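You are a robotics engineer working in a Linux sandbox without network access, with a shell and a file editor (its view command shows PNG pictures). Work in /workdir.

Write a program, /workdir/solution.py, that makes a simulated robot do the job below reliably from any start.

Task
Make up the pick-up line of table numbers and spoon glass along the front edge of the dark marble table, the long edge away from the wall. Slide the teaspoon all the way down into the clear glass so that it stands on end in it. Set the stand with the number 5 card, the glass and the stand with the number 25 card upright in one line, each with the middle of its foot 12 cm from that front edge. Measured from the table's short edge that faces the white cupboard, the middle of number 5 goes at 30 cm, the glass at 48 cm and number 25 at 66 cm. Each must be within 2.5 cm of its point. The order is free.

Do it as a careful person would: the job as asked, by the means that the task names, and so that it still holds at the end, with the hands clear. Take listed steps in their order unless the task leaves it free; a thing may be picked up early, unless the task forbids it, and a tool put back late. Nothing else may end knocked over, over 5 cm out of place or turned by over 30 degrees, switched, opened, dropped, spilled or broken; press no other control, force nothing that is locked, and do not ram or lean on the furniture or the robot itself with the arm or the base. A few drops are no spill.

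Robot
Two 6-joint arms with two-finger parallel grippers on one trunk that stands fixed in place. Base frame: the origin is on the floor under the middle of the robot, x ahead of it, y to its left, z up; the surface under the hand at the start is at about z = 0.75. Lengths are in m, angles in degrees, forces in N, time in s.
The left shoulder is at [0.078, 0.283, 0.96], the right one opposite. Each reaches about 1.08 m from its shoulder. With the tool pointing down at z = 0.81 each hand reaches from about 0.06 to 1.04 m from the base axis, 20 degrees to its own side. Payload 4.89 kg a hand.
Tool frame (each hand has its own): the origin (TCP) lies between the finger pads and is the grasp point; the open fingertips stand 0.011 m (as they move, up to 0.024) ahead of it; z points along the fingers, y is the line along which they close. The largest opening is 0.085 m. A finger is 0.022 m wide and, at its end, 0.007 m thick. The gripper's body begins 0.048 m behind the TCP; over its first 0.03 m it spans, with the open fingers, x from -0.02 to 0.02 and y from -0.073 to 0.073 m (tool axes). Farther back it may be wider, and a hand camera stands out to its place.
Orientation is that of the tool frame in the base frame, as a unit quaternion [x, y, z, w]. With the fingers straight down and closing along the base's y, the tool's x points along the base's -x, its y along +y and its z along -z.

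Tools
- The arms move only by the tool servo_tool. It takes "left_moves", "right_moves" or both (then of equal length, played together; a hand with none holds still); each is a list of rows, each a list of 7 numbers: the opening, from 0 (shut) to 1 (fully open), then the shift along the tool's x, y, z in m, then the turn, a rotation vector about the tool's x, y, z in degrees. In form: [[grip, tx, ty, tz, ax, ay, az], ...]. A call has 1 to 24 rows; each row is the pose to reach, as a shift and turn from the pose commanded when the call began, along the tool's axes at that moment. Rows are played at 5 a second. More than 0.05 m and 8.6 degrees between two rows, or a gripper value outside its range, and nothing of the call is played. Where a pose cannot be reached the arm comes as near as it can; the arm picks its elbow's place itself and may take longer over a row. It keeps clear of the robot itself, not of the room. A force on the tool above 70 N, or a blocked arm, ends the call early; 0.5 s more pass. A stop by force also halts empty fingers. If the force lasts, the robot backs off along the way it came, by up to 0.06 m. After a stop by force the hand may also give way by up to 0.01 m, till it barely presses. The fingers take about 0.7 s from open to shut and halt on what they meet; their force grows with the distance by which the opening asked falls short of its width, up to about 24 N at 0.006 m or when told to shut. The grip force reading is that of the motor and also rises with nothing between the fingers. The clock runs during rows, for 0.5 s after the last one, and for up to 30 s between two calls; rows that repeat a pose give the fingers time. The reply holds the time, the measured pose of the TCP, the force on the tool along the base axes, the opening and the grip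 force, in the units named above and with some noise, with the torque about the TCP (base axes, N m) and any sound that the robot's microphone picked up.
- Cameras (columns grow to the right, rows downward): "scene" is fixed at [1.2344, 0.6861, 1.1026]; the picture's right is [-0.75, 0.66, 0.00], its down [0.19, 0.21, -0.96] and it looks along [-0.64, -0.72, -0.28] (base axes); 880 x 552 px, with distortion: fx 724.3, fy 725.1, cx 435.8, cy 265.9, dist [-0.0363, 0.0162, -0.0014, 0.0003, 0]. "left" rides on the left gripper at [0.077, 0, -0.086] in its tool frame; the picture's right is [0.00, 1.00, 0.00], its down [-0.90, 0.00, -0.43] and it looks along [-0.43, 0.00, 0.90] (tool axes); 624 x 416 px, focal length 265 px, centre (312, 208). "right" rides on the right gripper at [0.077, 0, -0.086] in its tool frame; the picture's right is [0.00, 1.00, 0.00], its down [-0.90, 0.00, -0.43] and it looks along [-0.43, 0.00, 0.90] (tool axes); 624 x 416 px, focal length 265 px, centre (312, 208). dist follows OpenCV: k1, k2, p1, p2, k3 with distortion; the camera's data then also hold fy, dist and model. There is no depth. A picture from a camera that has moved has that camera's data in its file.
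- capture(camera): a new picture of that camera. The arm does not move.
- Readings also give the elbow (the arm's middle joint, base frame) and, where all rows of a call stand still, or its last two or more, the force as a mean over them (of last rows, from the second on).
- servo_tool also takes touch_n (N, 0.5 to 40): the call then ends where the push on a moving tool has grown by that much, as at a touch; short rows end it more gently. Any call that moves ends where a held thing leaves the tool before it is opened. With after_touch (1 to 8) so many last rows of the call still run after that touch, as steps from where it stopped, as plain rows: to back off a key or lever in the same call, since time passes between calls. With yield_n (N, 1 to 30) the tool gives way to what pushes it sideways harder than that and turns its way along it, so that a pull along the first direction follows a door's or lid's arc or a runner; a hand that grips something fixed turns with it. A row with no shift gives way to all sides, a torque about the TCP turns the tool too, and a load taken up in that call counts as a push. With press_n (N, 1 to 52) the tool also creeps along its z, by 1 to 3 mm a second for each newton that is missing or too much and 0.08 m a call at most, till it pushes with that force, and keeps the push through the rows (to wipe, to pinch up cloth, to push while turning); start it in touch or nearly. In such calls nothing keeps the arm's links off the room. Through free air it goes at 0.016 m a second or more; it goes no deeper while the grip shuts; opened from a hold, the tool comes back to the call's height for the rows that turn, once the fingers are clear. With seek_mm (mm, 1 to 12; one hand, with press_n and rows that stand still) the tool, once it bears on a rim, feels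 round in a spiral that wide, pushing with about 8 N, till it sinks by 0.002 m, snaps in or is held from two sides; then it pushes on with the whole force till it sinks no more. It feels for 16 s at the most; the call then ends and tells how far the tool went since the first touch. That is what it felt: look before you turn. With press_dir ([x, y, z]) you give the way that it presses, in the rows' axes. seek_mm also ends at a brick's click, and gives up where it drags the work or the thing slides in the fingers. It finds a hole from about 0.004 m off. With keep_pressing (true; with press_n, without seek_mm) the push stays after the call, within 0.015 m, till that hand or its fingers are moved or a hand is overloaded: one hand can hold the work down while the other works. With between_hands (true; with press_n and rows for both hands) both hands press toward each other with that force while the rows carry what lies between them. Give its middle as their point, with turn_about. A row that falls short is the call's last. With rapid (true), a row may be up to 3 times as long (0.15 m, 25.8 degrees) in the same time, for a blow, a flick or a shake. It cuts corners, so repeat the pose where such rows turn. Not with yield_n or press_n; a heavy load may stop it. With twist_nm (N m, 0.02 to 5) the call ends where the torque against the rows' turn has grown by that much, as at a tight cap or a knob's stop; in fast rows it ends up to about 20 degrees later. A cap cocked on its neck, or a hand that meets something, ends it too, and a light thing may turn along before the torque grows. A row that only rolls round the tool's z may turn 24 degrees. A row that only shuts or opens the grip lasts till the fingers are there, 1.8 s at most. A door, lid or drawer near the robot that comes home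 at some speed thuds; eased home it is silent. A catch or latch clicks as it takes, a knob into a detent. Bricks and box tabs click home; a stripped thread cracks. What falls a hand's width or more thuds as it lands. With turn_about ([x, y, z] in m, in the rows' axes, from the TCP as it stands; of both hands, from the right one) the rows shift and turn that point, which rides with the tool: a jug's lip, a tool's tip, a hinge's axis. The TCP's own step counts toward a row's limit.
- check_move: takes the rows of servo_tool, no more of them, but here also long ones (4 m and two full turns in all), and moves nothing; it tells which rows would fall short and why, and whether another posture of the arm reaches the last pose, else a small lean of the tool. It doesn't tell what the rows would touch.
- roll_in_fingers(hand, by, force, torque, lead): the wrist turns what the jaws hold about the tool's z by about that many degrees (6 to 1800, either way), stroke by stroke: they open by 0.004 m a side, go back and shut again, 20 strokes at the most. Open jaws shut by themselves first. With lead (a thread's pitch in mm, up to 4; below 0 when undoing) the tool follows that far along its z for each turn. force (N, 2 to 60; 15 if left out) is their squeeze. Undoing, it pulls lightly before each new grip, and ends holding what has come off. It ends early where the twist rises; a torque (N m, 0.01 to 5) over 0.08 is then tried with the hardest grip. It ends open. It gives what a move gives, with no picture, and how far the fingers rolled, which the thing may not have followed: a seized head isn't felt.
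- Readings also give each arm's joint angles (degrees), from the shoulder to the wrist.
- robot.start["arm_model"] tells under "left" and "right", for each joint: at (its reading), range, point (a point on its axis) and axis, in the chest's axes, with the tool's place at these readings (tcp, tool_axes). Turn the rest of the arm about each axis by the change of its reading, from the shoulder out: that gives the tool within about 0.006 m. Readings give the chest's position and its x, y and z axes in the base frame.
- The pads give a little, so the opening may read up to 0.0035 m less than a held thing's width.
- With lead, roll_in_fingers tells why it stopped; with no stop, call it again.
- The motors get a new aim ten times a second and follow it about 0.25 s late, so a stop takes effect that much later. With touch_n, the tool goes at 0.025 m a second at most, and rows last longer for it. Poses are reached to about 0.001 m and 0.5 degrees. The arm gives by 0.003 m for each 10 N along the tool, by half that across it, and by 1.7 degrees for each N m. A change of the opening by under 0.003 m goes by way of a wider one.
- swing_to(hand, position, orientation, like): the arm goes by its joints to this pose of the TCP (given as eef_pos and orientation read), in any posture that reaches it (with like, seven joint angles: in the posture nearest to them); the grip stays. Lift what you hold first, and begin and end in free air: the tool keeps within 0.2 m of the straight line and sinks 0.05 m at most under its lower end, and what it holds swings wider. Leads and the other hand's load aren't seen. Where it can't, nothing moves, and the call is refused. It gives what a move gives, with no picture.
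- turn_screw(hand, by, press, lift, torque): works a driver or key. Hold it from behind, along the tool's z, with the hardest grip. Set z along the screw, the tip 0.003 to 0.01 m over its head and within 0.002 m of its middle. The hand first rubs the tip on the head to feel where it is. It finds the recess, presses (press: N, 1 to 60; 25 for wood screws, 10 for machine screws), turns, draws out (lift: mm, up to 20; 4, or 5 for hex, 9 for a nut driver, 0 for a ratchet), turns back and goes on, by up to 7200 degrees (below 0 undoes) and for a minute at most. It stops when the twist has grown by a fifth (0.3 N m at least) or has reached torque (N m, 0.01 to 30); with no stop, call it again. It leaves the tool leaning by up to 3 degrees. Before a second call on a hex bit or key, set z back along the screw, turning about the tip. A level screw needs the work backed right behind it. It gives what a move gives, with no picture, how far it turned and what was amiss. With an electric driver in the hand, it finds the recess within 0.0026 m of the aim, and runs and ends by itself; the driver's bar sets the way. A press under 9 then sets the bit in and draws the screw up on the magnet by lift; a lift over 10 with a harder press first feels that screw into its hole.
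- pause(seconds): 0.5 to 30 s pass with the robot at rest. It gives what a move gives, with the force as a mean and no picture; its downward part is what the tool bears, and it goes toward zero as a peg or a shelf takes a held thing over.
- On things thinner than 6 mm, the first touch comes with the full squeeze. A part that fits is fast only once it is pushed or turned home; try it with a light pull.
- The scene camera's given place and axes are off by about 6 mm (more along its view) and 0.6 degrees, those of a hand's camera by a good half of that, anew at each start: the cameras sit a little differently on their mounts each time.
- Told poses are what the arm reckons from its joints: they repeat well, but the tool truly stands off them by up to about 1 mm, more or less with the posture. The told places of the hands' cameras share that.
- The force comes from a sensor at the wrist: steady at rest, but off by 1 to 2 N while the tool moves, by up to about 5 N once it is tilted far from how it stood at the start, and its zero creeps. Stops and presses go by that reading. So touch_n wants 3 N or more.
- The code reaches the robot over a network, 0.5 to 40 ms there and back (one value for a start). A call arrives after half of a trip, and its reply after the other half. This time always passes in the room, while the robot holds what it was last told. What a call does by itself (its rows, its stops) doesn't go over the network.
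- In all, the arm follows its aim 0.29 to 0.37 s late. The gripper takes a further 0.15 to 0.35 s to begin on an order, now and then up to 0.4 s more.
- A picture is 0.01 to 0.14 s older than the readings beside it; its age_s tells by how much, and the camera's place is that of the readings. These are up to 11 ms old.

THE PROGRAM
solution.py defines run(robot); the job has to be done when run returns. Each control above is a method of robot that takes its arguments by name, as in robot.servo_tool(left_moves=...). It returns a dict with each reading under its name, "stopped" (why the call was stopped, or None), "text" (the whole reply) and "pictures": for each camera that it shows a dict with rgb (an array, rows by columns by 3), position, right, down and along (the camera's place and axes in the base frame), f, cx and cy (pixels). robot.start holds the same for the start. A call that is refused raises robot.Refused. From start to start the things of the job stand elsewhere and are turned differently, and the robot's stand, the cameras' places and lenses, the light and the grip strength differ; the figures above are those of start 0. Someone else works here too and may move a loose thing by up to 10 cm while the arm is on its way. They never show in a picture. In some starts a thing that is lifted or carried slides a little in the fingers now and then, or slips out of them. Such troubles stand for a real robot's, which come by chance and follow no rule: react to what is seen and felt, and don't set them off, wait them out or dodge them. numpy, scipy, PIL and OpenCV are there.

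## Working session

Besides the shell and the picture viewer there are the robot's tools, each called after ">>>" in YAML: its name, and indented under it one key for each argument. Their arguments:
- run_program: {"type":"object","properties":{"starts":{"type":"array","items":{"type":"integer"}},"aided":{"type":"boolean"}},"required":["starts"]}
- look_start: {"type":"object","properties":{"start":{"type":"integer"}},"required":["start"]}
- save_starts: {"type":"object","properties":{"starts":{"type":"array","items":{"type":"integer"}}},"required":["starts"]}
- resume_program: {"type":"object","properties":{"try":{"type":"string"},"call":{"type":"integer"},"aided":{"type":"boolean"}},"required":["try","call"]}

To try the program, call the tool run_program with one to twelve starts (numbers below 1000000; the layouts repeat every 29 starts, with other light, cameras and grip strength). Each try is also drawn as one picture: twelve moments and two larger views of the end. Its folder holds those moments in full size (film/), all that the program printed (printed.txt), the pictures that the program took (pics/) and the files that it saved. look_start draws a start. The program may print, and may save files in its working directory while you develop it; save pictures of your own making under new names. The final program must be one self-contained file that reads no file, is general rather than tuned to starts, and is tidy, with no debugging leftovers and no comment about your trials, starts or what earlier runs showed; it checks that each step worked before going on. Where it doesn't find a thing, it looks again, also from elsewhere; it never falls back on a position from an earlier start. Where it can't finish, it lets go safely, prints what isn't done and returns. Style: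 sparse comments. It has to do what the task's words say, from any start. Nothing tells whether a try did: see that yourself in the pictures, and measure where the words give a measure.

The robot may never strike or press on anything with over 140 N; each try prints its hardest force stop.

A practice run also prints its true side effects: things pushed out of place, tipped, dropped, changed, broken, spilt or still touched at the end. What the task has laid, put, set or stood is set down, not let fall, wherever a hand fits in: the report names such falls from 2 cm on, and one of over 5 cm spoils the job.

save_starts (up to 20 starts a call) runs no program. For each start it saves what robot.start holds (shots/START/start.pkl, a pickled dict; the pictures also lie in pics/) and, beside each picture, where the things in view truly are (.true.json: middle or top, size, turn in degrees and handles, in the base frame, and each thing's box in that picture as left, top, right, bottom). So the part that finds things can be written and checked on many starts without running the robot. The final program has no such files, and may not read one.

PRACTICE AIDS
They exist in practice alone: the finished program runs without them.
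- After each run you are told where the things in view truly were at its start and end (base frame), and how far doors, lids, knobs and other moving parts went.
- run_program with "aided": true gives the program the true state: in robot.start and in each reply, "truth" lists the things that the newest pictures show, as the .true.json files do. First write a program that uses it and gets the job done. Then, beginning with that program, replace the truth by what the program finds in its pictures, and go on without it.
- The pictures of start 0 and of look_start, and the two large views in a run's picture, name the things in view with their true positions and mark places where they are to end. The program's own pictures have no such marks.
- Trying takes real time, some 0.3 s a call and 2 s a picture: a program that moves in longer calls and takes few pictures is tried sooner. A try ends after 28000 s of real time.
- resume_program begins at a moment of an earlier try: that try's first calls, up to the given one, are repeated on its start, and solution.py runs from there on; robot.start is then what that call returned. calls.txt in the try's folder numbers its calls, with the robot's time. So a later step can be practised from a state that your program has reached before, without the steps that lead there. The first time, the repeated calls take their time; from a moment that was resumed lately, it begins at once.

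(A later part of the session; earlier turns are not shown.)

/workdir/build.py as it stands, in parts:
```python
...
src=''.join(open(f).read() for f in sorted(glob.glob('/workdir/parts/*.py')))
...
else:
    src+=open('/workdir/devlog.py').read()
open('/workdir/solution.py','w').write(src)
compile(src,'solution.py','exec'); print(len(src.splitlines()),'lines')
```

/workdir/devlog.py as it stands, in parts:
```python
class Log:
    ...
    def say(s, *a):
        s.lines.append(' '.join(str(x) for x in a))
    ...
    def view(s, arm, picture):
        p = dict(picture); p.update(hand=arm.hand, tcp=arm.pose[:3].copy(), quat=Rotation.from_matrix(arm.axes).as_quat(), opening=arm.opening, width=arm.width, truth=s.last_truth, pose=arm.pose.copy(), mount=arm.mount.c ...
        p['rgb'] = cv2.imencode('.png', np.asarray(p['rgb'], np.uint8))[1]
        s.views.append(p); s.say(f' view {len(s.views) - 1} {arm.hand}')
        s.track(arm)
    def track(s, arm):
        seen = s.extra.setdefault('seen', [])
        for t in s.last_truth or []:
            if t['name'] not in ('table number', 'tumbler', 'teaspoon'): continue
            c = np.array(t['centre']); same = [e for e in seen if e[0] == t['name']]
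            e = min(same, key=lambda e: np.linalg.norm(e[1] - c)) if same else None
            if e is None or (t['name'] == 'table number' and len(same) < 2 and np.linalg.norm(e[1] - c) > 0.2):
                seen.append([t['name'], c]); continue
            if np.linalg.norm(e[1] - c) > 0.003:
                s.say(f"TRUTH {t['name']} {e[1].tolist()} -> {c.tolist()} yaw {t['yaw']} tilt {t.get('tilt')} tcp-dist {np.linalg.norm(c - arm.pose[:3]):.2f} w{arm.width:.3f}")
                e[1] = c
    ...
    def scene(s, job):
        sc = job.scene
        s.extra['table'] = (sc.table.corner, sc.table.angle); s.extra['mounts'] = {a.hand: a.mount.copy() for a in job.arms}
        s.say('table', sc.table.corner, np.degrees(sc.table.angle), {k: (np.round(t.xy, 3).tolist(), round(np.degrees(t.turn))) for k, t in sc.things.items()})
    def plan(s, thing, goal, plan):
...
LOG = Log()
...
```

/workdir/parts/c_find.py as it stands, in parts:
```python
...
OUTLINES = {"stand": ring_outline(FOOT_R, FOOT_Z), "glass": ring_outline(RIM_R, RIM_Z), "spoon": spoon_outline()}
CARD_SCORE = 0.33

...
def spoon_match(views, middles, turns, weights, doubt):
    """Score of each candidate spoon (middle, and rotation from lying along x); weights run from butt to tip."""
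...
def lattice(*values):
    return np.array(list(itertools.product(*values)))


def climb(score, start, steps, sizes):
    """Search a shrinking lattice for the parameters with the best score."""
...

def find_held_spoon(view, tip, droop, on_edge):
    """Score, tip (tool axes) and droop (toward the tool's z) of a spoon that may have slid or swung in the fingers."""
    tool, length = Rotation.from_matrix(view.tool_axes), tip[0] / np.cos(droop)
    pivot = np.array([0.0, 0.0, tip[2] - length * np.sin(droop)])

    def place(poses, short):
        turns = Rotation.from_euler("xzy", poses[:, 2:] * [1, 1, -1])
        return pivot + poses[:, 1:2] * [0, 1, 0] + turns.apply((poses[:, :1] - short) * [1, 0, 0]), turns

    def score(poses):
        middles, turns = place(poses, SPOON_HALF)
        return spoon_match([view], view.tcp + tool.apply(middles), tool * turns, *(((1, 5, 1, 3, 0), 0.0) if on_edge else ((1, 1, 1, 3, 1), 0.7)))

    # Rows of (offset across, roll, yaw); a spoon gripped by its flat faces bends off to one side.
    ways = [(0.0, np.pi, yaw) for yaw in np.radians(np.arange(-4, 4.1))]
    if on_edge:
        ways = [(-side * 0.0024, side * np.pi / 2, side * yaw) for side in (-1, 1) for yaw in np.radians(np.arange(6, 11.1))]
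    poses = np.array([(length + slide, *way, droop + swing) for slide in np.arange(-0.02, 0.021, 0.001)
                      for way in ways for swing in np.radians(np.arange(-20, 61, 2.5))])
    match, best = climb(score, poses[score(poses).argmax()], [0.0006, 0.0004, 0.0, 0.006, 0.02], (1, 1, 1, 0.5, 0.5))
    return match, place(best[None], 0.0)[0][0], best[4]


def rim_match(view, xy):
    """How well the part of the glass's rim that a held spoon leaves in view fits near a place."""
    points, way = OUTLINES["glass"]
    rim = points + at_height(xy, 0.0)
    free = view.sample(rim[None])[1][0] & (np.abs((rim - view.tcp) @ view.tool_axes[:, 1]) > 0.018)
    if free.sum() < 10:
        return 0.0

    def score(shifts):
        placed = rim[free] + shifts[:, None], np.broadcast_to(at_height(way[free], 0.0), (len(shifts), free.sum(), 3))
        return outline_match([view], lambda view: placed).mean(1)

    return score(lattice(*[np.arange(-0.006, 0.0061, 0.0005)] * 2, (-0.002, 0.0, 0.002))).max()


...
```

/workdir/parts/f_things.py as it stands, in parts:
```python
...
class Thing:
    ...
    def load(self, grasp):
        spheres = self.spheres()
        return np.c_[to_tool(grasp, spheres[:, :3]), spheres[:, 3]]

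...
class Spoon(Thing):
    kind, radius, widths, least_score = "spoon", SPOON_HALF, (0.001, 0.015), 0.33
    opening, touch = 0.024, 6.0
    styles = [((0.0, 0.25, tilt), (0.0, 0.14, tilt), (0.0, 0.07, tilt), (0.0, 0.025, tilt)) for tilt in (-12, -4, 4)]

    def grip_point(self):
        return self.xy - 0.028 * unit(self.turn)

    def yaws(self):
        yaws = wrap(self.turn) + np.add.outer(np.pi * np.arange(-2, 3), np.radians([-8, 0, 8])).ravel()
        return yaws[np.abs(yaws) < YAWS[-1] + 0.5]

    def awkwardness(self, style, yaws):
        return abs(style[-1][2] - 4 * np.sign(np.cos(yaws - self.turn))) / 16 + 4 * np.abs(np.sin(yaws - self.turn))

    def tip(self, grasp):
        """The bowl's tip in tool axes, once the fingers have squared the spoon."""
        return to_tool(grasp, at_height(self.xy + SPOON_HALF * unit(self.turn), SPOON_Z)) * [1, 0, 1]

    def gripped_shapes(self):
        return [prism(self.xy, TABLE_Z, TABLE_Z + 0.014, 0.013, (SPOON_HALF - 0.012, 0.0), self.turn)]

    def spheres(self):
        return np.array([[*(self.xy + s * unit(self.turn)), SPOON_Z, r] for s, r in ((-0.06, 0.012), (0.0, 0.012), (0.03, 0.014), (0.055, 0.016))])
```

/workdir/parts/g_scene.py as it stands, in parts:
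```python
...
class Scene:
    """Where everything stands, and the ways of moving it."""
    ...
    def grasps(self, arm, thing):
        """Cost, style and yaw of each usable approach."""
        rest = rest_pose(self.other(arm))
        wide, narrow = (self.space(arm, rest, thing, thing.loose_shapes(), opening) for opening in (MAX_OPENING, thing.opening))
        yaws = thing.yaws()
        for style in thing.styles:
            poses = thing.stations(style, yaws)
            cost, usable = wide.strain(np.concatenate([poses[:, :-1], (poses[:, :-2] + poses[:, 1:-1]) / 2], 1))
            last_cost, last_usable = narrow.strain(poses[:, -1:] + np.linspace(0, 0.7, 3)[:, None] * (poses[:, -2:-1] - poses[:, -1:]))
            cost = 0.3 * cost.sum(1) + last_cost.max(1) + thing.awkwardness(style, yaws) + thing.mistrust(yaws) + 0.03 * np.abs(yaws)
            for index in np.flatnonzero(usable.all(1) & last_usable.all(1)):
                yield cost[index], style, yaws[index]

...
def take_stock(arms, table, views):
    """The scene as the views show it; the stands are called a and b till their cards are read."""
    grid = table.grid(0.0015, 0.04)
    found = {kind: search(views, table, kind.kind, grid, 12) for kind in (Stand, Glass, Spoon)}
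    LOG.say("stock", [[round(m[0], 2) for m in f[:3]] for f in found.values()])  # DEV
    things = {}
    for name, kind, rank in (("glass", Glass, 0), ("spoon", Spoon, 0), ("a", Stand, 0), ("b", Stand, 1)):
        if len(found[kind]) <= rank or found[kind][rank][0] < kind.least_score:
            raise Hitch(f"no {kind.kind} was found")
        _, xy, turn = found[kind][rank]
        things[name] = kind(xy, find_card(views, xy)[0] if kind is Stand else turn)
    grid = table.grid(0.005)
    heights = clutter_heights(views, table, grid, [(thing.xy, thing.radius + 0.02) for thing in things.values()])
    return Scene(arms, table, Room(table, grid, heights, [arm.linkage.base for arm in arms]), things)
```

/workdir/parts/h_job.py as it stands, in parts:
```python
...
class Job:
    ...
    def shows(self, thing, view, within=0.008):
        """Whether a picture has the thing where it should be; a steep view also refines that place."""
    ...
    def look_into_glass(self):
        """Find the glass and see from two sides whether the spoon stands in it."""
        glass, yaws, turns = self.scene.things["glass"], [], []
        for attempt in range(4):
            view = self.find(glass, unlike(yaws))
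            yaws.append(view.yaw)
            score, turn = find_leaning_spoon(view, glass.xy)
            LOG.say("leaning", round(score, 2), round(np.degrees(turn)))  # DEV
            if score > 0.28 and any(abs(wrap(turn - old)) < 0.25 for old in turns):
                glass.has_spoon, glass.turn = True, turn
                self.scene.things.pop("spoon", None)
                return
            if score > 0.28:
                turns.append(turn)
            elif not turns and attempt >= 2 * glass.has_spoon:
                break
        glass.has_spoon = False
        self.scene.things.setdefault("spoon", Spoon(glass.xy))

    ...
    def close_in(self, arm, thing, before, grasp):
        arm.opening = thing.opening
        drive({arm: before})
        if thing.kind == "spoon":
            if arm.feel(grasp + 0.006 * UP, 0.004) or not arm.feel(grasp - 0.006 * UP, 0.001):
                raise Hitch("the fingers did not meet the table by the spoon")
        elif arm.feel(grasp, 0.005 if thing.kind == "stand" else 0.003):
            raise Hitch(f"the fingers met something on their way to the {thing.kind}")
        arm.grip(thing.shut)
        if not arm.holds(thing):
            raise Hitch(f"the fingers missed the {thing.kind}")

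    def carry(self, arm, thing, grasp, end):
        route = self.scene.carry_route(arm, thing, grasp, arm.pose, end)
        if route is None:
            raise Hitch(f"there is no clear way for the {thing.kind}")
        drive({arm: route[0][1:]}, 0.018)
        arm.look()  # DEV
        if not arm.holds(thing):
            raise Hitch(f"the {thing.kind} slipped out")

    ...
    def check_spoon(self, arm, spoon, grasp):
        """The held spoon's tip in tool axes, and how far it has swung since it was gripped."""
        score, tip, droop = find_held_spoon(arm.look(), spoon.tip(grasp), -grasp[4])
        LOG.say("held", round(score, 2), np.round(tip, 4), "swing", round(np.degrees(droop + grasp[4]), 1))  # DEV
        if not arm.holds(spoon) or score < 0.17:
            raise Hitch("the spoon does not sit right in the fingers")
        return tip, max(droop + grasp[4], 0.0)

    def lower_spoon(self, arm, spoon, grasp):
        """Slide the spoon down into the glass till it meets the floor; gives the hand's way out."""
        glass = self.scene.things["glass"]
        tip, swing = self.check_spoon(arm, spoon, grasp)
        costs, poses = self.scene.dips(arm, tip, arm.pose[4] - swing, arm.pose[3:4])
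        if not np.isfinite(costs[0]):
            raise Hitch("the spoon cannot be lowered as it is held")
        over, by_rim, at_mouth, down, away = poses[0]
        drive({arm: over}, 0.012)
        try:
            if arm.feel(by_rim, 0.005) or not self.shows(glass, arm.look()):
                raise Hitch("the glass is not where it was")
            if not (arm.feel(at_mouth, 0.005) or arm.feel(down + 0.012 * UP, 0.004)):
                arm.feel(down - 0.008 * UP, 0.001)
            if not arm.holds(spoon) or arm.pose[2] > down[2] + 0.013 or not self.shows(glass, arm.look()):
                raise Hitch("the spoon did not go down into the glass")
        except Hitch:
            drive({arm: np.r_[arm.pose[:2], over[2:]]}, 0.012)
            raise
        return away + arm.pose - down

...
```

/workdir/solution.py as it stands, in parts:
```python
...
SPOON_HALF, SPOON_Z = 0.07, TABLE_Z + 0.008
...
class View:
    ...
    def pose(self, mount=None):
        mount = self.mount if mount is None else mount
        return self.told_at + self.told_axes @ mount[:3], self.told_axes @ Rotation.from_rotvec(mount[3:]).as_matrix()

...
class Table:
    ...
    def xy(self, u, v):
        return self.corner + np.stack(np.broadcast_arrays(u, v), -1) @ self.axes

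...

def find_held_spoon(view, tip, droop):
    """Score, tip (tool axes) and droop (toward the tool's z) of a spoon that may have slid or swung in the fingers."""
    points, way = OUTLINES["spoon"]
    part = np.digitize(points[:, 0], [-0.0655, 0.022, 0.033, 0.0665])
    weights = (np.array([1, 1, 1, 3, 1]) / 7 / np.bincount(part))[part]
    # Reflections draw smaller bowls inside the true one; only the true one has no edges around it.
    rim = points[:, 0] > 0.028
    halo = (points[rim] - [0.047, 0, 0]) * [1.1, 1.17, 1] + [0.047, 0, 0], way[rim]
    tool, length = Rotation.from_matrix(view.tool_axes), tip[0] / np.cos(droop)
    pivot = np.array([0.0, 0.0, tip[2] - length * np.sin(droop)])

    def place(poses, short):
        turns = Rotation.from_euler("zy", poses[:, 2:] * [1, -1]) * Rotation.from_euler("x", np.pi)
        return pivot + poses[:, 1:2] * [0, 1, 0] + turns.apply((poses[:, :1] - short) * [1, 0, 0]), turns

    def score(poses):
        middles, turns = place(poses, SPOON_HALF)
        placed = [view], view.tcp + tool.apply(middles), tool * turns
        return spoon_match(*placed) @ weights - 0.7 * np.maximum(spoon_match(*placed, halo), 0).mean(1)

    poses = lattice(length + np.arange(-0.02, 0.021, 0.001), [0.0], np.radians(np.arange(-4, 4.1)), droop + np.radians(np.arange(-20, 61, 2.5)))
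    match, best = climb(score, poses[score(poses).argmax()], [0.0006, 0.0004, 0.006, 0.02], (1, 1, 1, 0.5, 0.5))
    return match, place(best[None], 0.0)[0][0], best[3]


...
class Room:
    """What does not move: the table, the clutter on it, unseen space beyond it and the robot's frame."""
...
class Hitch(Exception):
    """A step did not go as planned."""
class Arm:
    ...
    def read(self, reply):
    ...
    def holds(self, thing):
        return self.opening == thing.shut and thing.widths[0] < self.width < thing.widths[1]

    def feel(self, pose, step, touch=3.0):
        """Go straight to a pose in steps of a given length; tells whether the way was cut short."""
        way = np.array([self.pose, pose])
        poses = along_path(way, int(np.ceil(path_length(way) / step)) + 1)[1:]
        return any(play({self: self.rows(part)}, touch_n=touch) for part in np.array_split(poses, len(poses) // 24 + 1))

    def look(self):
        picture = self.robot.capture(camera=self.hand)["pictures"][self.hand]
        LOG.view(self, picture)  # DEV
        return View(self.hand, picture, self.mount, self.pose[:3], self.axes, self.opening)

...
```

```bash
cd /workdir && python - <<'E'
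import re
p='parts/c_find.py'; s=open(p).read()
a=s.index('def find_held_spoon'); b=s.index('def rim_match')
s=s[:a]+'''def find_held_spoon(view, tip, droop):
    """Score, tip (tool axes) and droop (toward the tool's z) of a spoon that may have slid or swung in the fingers."""
    tool, length = Rotation.from_matrix(view.tool_axes), tip[0] / np.cos(droop)
    pivot = np.array([0.0, 0.0, tip[2] - length * np.sin(droop)])

    def place(poses, short):
        turns = Rotation.from_euler("xzy", np.c_[np.full(len(poses), np.pi), poses[:, 2], -poses[:, 3]])
        return pivot + poses[:, 1:2] * [0, 1, 0] + turns.apply((poses[:, :1] - short) * [1, 0, 0]), turns

    def score(poses):
        middles, turns = place(poses, SPOON_HALF)
        return spoon_match([view], view.tcp + tool.apply(middles), tool * turns, (1, 1, 1, 3, 1), 0.7)

    poses = lattice(length + np.arange(-0.02, 0.021, 0.001), [0.0], np.radians(np.arange(-4, 4.1)),
                    droop + np.radians(np.arange(-20, 61, 2.5)))
    match, best = climb(score, poses[score(poses).argmax()], [0.0006, 0.0004, 0.006, 0.02], (1, 1, 1, 0.5, 0.5))
    return match, place(best[None], 0.0)[0][0], best[3]


'''+s[b:]
open(p,'w').write(s)

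p='parts/f_things.py'; s=open(p).read()
s=s.replace('''"spoon", SPOON_HALF, (0.001, 0.015), 0.33''','''"spoon", SPOON_HALF, (0.001, 0.015), 0.3''')
s=s.replace('for tilt in (-12, -4, 4)]','for tilt in (-12, -4, 4, 12)]')
s=s.replace('''        return abs(style[-1][2] - 4 * np.sign(np.cos(yaws - self.turn))) / 16 + 4 * np.abs(np.sin(yaws - self.turn))
''','''        # The fingertips' lowest corners must be on the handle's wide end, or they roll it on edge.
        tilt = style[-1][2] * np.sign(np.cos(yaws - self.turn))
        return np.where(tilt > 0, (tilt - 4) / 16, np.inf) + 4 * np.abs(np.sin(yaws - self.turn))
''')
open(p,'w').write(s)

p='parts/g_scene.py'; s=open(p).read()
s=s.replace('np.flatnonzero(usable.all(1) & last_usable.all(1)):','np.flatnonzero(usable.all(1) & last_usable.all(1) & np.isfinite(cost)):')
open(p,'w').write(s)

p='parts/h_job.py'; s=open(p).read()
s=s.replace('''            if arm.feel(by_rim, 0.005) or not self.shows(glass, arm.look()):''','''            if arm.feel(by_rim, 0.005) or rim_match(arm.look(), glass.xy) < RIM_SCORE:''')
s=s.replace(''' or arm.pose[2] > down[2] + 0.013 or not self.shows(glass, arm.look()):''',''' or arm.pose[2] > down[2] + 0.013:''')
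s=s.replace('''        arm.look()  # DEV
''','')
s=s.replace('''        if not arm.holds(thing):
            raise Hitch(f"the fingers missed the {thing.kind}")
''','''        if not arm.holds(thing) or (thing.kind == "spoon" and arm.width < 0.0045):
            raise Hitch(f"the fingers got no proper hold of the {thing.kind}")
''')
open(p,'w').write(s)
p='parts/c_find.py'; s=open(p).read()
s=s.replace('CARD_SCORE = 0.33','CARD_SCORE, RIM_SCORE, LEANING_SCORE, HELD_SCORE = 0.33, 0.45, 0.28, 0.17')
open(p,'w').write(s)
p='parts/h_job.py'; s=open(p).read()
s=s.replace('score > 0.28','score > LEANING_SCORE').replace('score < 0.17','score < HELD_SCORE')
open(p,'w').write(s)
p='parts/g_scene.py'; s=open(p).read()
s=s.replace('''    return Scene(arms, table, Room(table, grid, heights''','''    LOG.extra["heights"] = heights  # DEV
    return Scene(arms, table, Room(table, grid, heights''')
open(p,'w').write(s)
p='devlog.py'; s=open(p).read()
s=s.replace("""        s.say('table', sc""","""        s.extra['things'] = {k: (t.kind, t.xy.copy(), t.turn) for k, t in sc.things.items()}
        s.say('table', sc""")
s=s.replace("""            if e is None or (t['name'] == 'table number' and len(same) < 2 and np.linalg.norm(e[1] - c) > 0.2):""","""            if e is None or (t['name'] == 'table number' and len(same) < 2 and np.linalg.norm(e[1] - c) > 0.11):""")
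open(p,'w').write(s)
p='build.py'; s=open(p).read()
s=s.replace("open('/workdir/solution.py','w')","if 'survey' in sys.argv: src=src.replace('ROUNDS = 24','ROUNDS = 0')\nopen('/workdir/solution.py','w')")
open(p,'w').write(s)
E
python build.py survey; python - <<'E'
import pickle
d=pickle.load(open('/workdir/runs/012_start5/data.pkl','rb'))
for t in d['start']['truth']: print(t)
E
```

```text
1626 lines
{'name': 'teaspoon', 'centre': [0.876, 0.0, 0.757], 'size': [0.14, 0.029, 0.014], 'yaw': -162.0, 'tilt': 0, 'foot_top_z': [0.75, 0.764], 'handles': [[0.894, 0.006, 0.757]]}
{'name': 'glass', 'top': [0.872, 0.283, 0.762], 'size': [0.049, 0.049], 'yaw': 62.0}
{'name': 'tumbler', 'centre': [0.872, 0.283, 0.796], 'size': [0.08, 0.078, 0.092], 'yaw': 62.0, 'tilt': 0, 'foot_top_z': [0.75, 0.842]}
{'name': 'dark marble table', 'top': [0.901, 0.074, 0.75], 'size': [1.204, 0.702], 'yaw': -90.0}
{'name': 'table number', 'centre': [0.75, 0.528, 0.855], 'size': [0.071, 0.071, 0.21], 'yaw': 58.0, 'tilt': 0, 'foot_top_z': [0.75, 0.96]}
{'name': 'table number', 'centre': [0.79, -0.199, 0.855], 'size': [0.071, 0.071, 0.21], 'yaw': 90.0, 'tilt': 0, 'foot_top_z': [0.75, 0.96]}
{'name': 'standing paper napkin', 'centre': [0.949, -0.14, 0.84], 'corners': [[0.955, -0.182, 0.888], [0.942, -0.099, 0.888], [0.942, -0.099, 0.888], [0.955, -0.182, 0.888]], 'top_z': 0.891, 'own_corners': [[0.948, -0.108, 0.79], [0.953, -0.172, 0.79], [0.955, -0.182, 0.888], [0.942, -0.099, 0.888]], 'lies_open': 0.08}
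```

>>> run_program:
  starts: [0,1,2,3,4,5,6,7,8,9,10,11]
  aided: true

```text
start 0: the program ran to its end; ended at 44 s after 21 calls; force stops 0; side effects: none; picture: runs/013_start0/film.png
truly, at the start (base frame, m): teaspoon middle [0.728, -0.017, 0.757], turned -119.0 degrees; glass top [0.989, 0.191, 0.762], turned -61.0 degrees; tumbler middle [0.989, 0.191, 0.796], turned -61.0 degrees; dark marble table top [0.951, 0.124, 0.75], turned -90.0 degrees; table number middle [0.633, 0.168, 0.855], turned -158.0 degrees; table number middle [0.721, -0.309, 0.855], turned -180.0 degrees; standing paper napkin middle [0.999, -0.09, 0.84], its own corners [[0.998, -0.058, 0.79], [1.003, -0.122, 0.79], [1.005, -0.132, 0.888], [0.992, -0.049, 0.888]], 8% lying open
truly, at the end (base frame, m): teaspoon middle [0.728, -0.017, 0.757], turned -119.0 degrees; glass top [0.989, 0.191, 0.762], turned -61.0 degrees; tumbler middle [0.989, 0.191, 0.796], turned -61.0 degrees; dark marble table top [0.951, 0.124, 0.75], turned -90.0 degrees; table number middle [0.633, 0.168, 0.855], turned -158.0 degrees; table number middle [0.721, -0.309, 0.855], turned -180.0 degrees
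Not done: 5 is not seen at its place; glass is not seen at its place; 25 is not seen at its place; the spoon is not in the glass

start 1: the program ran to its end; ended at 49 s after 23 calls; force stops 0; side effects: none; picture: runs/013_start1/film.png
truly, at the start (base frame, m): teaspoon middle [0.606, 0.237, 0.757], turned -130.0 degrees; glass top [0.855, 0.226, 0.762], turned 170.0 degrees; tumbler middle [0.855, 0.226, 0.796], turned 170.0 degrees; dark marble table top [0.901, 0.124, 0.75], turned -90.0 degrees; table number middle [0.756, 0.454, 0.855], turned 173.0 degrees; table number middle [0.778, -0.249, 0.855], turned 20.0 degrees
truly, at the end (base frame, m): teaspoon middle [0.606, 0.237, 0.757], turned -130.0 degrees; glass top [0.855, 0.226, 0.762], turned 170.0 degrees; tumbler middle [0.855, 0.226, 0.796], turned 170.0 degrees; dark marble table top [0.901, 0.124, 0.75], turned -90.0 degrees; table number middle [0.756, 0.454, 0.855], turned 173.0 degrees; table number middle [0.778, -0.249, 0.855], turned 20.0 degrees
truly, parts that move: spray bottle trigger turns from 0 (shut) to 20 (open) degrees: -0 at the start, -0 to -0 on the way, -0 at the end
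Not done: 5 is not seen at its place; glass is not seen at its place; 25 is not seen at its place; the spoon is not in the glass

start 2: the program ran to its end; ended at 43 s after 21 calls; force stops 0; side effects: none; picture: runs/013_start2/film.png
truly, at the start (base frame, m): teaspoon middle [0.658, 0.345, 0.757], turned -116.0 degrees; glass top [0.75, 0.06, 0.762], turned -35.0 degrees; tumbler middle [0.75, 0.06, 0.796], turned -35.0 degrees; dark marble table top [0.951, 0.124, 0.75], turned -90.0 degrees; table number middle [0.773, 0.437, 0.855], turned 25.0 degrees; table number middle [0.701, -0.28, 0.855], turned -71.0 degrees
truly, at the end (base frame, m): teaspoon middle [0.658, 0.345, 0.757], turned -116.0 degrees; glass top [0.75, 0.06, 0.762], turned -35.0 degrees; tumbler middle [0.75, 0.06, 0.796], turned -35.0 degrees; dark marble table top [0.951, 0.124, 0.75], turned -90.0 degrees; table number middle [0.773, 0.437, 0.855], turned 25.0 degrees; table number middle [0.701, -0.28, 0.855], turned -71.0 degrees
Not done: 5 is not seen at its place; glass is not seen at its place; 25 is not seen at its place; the spoon is not in the glass

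start 3: the program ran to its end; ended at 45 s after 23 calls; force stops 0; side effects: none; picture: runs/013_start3/film.png
truly, at the start (base frame, m): teaspoon middle [0.973, 0.164, 0.757], turned -38.0 degrees; glass top [0.789, 0.148, 0.762], turned -106.0 degrees; tumbler middle [0.789, 0.148, 0.796], turned -106.0 degrees; dark marble table top [0.901, 0.024, 0.75], turned -90.0 degrees; table number middle [0.679, 0.52, 0.855], turned -48.0 degrees; table number middle [0.609, -0.356, 0.855], turned -25.0 degrees
truly, at the end (base frame, m): teaspoon middle [0.973, 0.164, 0.757], turned -38.0 degrees; glass top [0.789, 0.148, 0.762], turned -106.0 degrees; tumbler middle [0.789, 0.148, 0.796], turned -106.0 degrees; dark marble table top [0.901, 0.024, 0.75], turned -90.0 degrees; table number middle [0.679, 0.52, 0.855], turned -48.0 degrees; table number middle [0.609, -0.356, 0.855], turned -25.0 degrees
Not done: 5 is not seen at its place; glass is not seen at its place; 25 is not seen at its place; the spoon is not in the glass

start 4: the program ran to its end; ended at 43 s after 21 calls; force stops 0; side effects: none; picture: runs/013_start4/film.png
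truly, at the start (base frame, m): teaspoon middle [0.616, -0.012, 0.757], turned 84.0 degrees; glass top [0.789, -0.002, 0.762], turned 1.0 degrees; tumbler middle [0.789, -0.002, 0.796], turned 1.0 degrees; dark marble table top [0.901, 0.074, 0.75], turned -90.0 degrees; table number middle [0.809, 0.435, 0.855], turned 50.0 degrees; table number middle [0.769, -0.429, 0.855], turned 65.0 degrees
truly, at the end (base frame, m): teaspoon middle [0.616, -0.012, 0.757], turned 84.0 degrees; glass top [0.789, -0.002, 0.762], turned 1.0 degrees; tumbler middle [0.789, -0.002, 0.796], turned 1.0 degrees; dark marble table top [0.901, 0.074, 0.75], turned -90.0 degrees; table number middle [0.809, 0.435, 0.855], turned 50.0 degrees; table number middle [0.769, -0.429, 0.855], turned 65.0 degrees
truly, parts that move: spray bottle trigger turns from 0 (shut) to 20 (open) degrees: -0 at the start, -0 to -0 on the way, -0 at the end
Not done: 5 is not seen at its place; glass is not seen at its place; 25 is not seen at its place; the spoon is not in the glass

start 5: the program ran to its end; ended at 54 s after 26 calls; force stops 0; side effects: none; picture: runs/013_start5/film.png
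truly, at the start (base frame, m): teaspoon middle [0.876, 0.0, 0.757], turned -162.0 degrees; glass top [0.872, 0.283, 0.762], turned 62.0 degrees; tumbler middle [0.872, 0.283, 0.796], turned 62.0 degrees; dark marble table top [0.901, 0.074, 0.75], turned -90.0 degrees; table number middle [0.75, 0.528, 0.855], turned 58.0 degrees; table number middle [0.79, -0.199, 0.855], turned 90.0 degrees; standing paper napkin middle [0.949, -0.14, 0.84], its own corners [[0.948, -0.108, 0.79], [0.953, -0.172, 0.79], [0.955, -0.182, 0.888], [0.942, -0.099, 0.888]], 8% lying open
truly, at the end (base frame, m): teaspoon middle [0.876, 0.0, 0.757], turned -162.0 degrees; glass top [0.872, 0.283, 0.762], turned 62.0 degrees; tumbler middle [0.872, 0.283, 0.796], turned 62.0 degrees; dark marble table top [0.901, 0.074, 0.75], turned -90.0 degrees; table number middle [0.75, 0.528, 0.855], turned 58.0 degrees; table number middle [0.79, -0.199, 0.855], turned 90.0 degrees
truly, parts that move: spray bottle trigger turns from 0 (shut) to 20 (open) degrees: -0 at the start, -0 to -0 on the way, -0 at the end
Not done: 5 is not seen at its place; glass is not seen at its place; 25 is not seen at its place; the spoon is not in the glass

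start 6: the program ran to its end; ended at 46 s after 23 calls; force stops 0; side effects: none; picture: runs/013_start6/film.png
truly, at the start (base frame, m): teaspoon middle [0.835, 0.287, 0.757], turned -46.0 degrees; glass top [0.684, 0.08, 0.762], turned -58.0 degrees; tumbler middle [0.684, 0.08, 0.796], turned -58.0 degrees; dark marble table top [0.901, 0.074, 0.75], turned -90.0 degrees; table number middle [0.597, 0.247, 0.855], turned -110.0 degrees; table number middle [0.678, -0.377, 0.855], turned -75.0 degrees
truly, at the end (base frame, m): teaspoon middle [0.835, 0.287, 0.757], turned -46.0 degrees; glass top [0.684, 0.08, 0.762], turned -58.0 degrees; tumbler middle [0.684, 0.08, 0.796], turned -58.0 degrees; dark marble table top [0.901, 0.074, 0.75], turned -90.0 degrees; table number middle [0.597, 0.247, 0.855], turned -110.0 degrees; table number middle [0.678, -0.377, 0.855], turned -75.0 degrees
Not done: 5 is not seen at its place; glass is not seen at its place; 25 is not seen at its place; the spoon is not in the glass

start 7: the program ran to its end; ended at 46 s after 23 calls; force stops 0; side effects: none; picture: runs/013_start7/film.png
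truly, at the start (base frame, m): teaspoon middle [0.641, -0.038, 0.757], turned -54.0 degrees; glass top [0.842, -0.057, 0.762], turned -77.0 degrees; tumbler middle [0.842, -0.057, 0.796], turned -77.0 degrees; dark marble table top [0.901, 0.024, 0.75], turned -90.0 degrees; table number middle [0.649, 0.334, 0.855], turned -121.0 degrees; table number middle [0.78, -0.465, 0.855], turned 156.0 degrees; standing paper napkin middle [0.949, -0.19, 0.84], its own corners [[0.948, -0.158, 0.79], [0.953, -0.222, 0.79], [0.955, -0.232, 0.888], [0.942, -0.149, 0.888]], 8% lying open; full napkin box middle [0.95, -0.19, 0.785], turned -82.0 degrees; boxed napkin stack middle [0.95, -0.19, 0.772]; full napkin box base middle [0.95, -0.19, 0.757], turned -82.0 degrees; open paper napkin middle [0.94, -0.43, 0.751], its own corners [[0.843, -0.318, 0.75], [0.828, -0.527, 0.75], [1.037, -0.542, 0.75], [1.052, -0.333, 0.75]], 100% lying open
truly, at the end (base frame, m): teaspoon middle [0.641, -0.038, 0.757], turned -54.0 degrees; glass top [0.842, -0.057, 0.762], turned -77.0 degrees; tumbler middle [0.842, -0.057, 0.796], turned -77.0 degrees; dark marble table top [0.901, 0.024, 0.75], turned -90.0 degrees; table number middle [0.649, 0.334, 0.855], turned -121.0 degrees; table number middle [0.78, -0.465, 0.855], turned 156.0 degrees
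truly, parts that move: spray bottle trigger turns from 0 (shut) to 20 (open) degrees: -0 at the start, -0 to -0 on the way, -0 at the end
Not done: 5 is not seen at its place; glass is not seen at its place; 25 is not seen at its place; the spoon is not in the glass

start 8: the program ran to its end; ended at 43 s after 21 calls; force stops 0; side effects: none; picture: runs/013_start8/film.png
truly, at the start (base frame, m): teaspoon middle [0.82, 0.349, 0.757], turned -103.0 degrees; glass top [0.91, 0.021, 0.762], turned -28.0 degrees; tumbler middle [0.91, 0.021, 0.796], turned -28.0 degrees; dark marble table top [0.901, 0.074, 0.75], turned -90.0 degrees; table number middle [0.914, 0.228, 0.855], turned 163.0 degrees; table number middle [0.713, -0.343, 0.855], turned -32.0 degrees; standing paper napkin middle [0.949, -0.14, 0.84], its own corners [[0.948, -0.108, 0.79], [0.953, -0.172, 0.79], [0.955, -0.182, 0.888], [0.942, -0.099, 0.888]], 8% lying open; full napkin box middle [0.95, -0.14, 0.785], turned -82.0 degrees; boxed napkin stack middle [0.95, -0.14, 0.772]; full napkin box base middle [0.95, -0.14, 0.757], turned -82.0 degrees; open paper napkin middle [0.94, -0.38, 0.751], its own corners [[0.843, -0.268, 0.75], [0.828, -0.477, 0.75], [1.037, -0.492, 0.75], [1.052, -0.283, 0.75]], 100% lying open
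truly, at the end (base frame, m): teaspoon middle [0.82, 0.349, 0.757], turned -103.0 degrees; glass top [0.91, 0.021, 0.762], turned -28.0 degrees; tumbler middle [0.91, 0.021, 0.796], turned -28.0 degrees; dark marble table top [0.901, 0.074, 0.75], turned -90.0 degrees; table number middle [0.914, 0.228, 0.855], turned 163.0 degrees; table number middle [0.713, -0.343, 0.855], turned -32.0 degrees
Not done: 5 is not seen at its place; glass is not seen at its place; 25 is not seen at its place; the spoon is not in the glass

start 9: the program ran to its end; ended at 42 s after 21 calls; force stops 0; side effects: none; picture: runs/013_start9/film.png
truly, at the start (base frame, m): teaspoon middle [0.849, 0.168, 0.757], turned -158.0 degrees; glass top [0.732, 0.058, 0.762], turned 166.0 degrees; tumbler middle [0.732, 0.058, 0.796], turned 166.0 degrees; dark marble table top [0.851, 0.124, 0.75], turned -90.0 degrees; table number middle [0.623, 0.453, 0.855], turned 180.0 degrees; table number middle [0.651, -0.277, 0.855], turned 17.0 degrees; standing paper napkin middle [0.899, -0.09, 0.84], its own corners [[0.898, -0.058, 0.79], [0.903, -0.122, 0.79], [0.905, -0.132, 0.888], [0.892, -0.049, 0.888]], 8% lying open
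truly, at the end (base frame, m): teaspoon middle [0.849, 0.168, 0.757], turned -158.0 degrees; glass top [0.732, 0.058, 0.762], turned 166.0 degrees; tumbler middle [0.732, 0.058, 0.796], turned 166.0 degrees; dark marble table top [0.851, 0.124, 0.75], turned -90.0 degrees; table number middle [0.623, 0.453, 0.855], turned 180.0 degrees; table number middle [0.651, -0.277, 0.855], turned 17.0 degrees
truly, parts that move: spray bottle trigger turns from 0 (shut) to 20 (open) degrees: -0 at the start, -0 to -0 on the way, -0 at the end
Not done: 5 is not seen at its place; glass is not seen at its place; 25 is not seen at its place; the spoon is not in the glass

start 10: the program ran to its end; ended at 42 s after 21 calls; force stops 0; side effects: none; picture: runs/013_start10/film.png
truly, at the start (base frame, m): teaspoon middle [0.725, 0.176, 0.757], turned -159.0 degrees; glass top [0.982, 0.309, 0.762], turned 159.0 degrees; tumbler middle [0.982, 0.309, 0.796], turned 159.0 degrees; dark marble table top [0.951, 0.124, 0.75], turned -90.0 degrees; table number middle [0.725, 0.471, 0.855], turned 95.0 degrees; table number middle [0.715, -0.335, 0.855], turned -122.0 degrees; standing paper napkin middle [0.999, -0.09, 0.84], its own corners [[0.998, -0.058, 0.79], [1.003, -0.122, 0.79], [1.005, -0.132, 0.888], [0.992, -0.049, 0.888]], 8% lying open; full napkin box middle [1.0, -0.09, 0.785], turned -82.0 degrees; boxed napkin stack middle [1.0, -0.09, 0.772]
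truly, at the end (base frame, m): teaspoon middle [0.725, 0.176, 0.757], turned -159.0 degrees; glass top [0.982, 0.309, 0.762], turned 159.0 degrees; tumbler middle [0.982, 0.309, 0.796], turned 159.0 degrees; dark marble table top [0.951, 0.124, 0.75], turned -90.0 degrees; table number middle [0.725, 0.471, 0.855], turned 95.0 degrees; table number middle [0.715, -0.335, 0.855], turned -122.0 degrees
Not done: 5 is not seen at its place; glass is not seen at its place; 25 is not seen at its place; the spoon is not in the glass

start 11: the program ran to its end; ended at 46 s after 23 calls; force stops 0; side effects: none; picture: runs/013_start11/film.png
truly, at the start (base frame, m): teaspoon middle [0.819, 0.032, 0.757], turned 59.0 degrees; glass top [0.94, 0.148, 0.762], turned -87.0 degrees; tumbler middle [0.94, 0.148, 0.796], turned -87.0 degrees; dark marble table top [0.951, 0.074, 0.75], turned -90.0 degrees; table number middle [0.806, 0.297, 0.855], turned -59.0 degrees; table number middle [0.829, -0.362, 0.855], turned 63.0 degrees; standing paper napkin middle [0.999, -0.14, 0.84], its own corners [[0.998, -0.108, 0.79], [1.003, -0.172, 0.79], [1.005, -0.182, 0.888], [0.992, -0.099, 0.888]], 8% lying open; full napkin box middle [1.0, -0.14, 0.785], turned -82.0 degrees; boxed napkin stack middle [1.0, -0.14, 0.772]; full napkin box base middle [1.0, -0.14, 0.757], turned -82.0 degrees; open paper napkin middle [0.99, -0.38, 0.751], its own corners [[0.893, -0.268, 0.75], [0.878, -0.477, 0.75], [1.087, -0.492, 0.75], [1.102, -0.283, 0.75]], 100% lying open
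truly, at the end (base frame, m): teaspoon middle [0.819, 0.032, 0.757], turned 59.0 degrees; glass top [0.94, 0.148, 0.762], turned -87.0 degrees; tumbler middle [0.94, 0.148, 0.796], turned -87.0 degrees; dark marble table top [0.951, 0.074, 0.75], turned -90.0 degrees; table number middle [0.806, 0.297, 0.855], turned -59.0 degrees; table number middle [0.829, -0.362, 0.855], turned 63.0 degrees
Not done: 5 is not seen at its place; glass is not seen at its place; 25 is not seen at its place; the spoon is not in the glass
```

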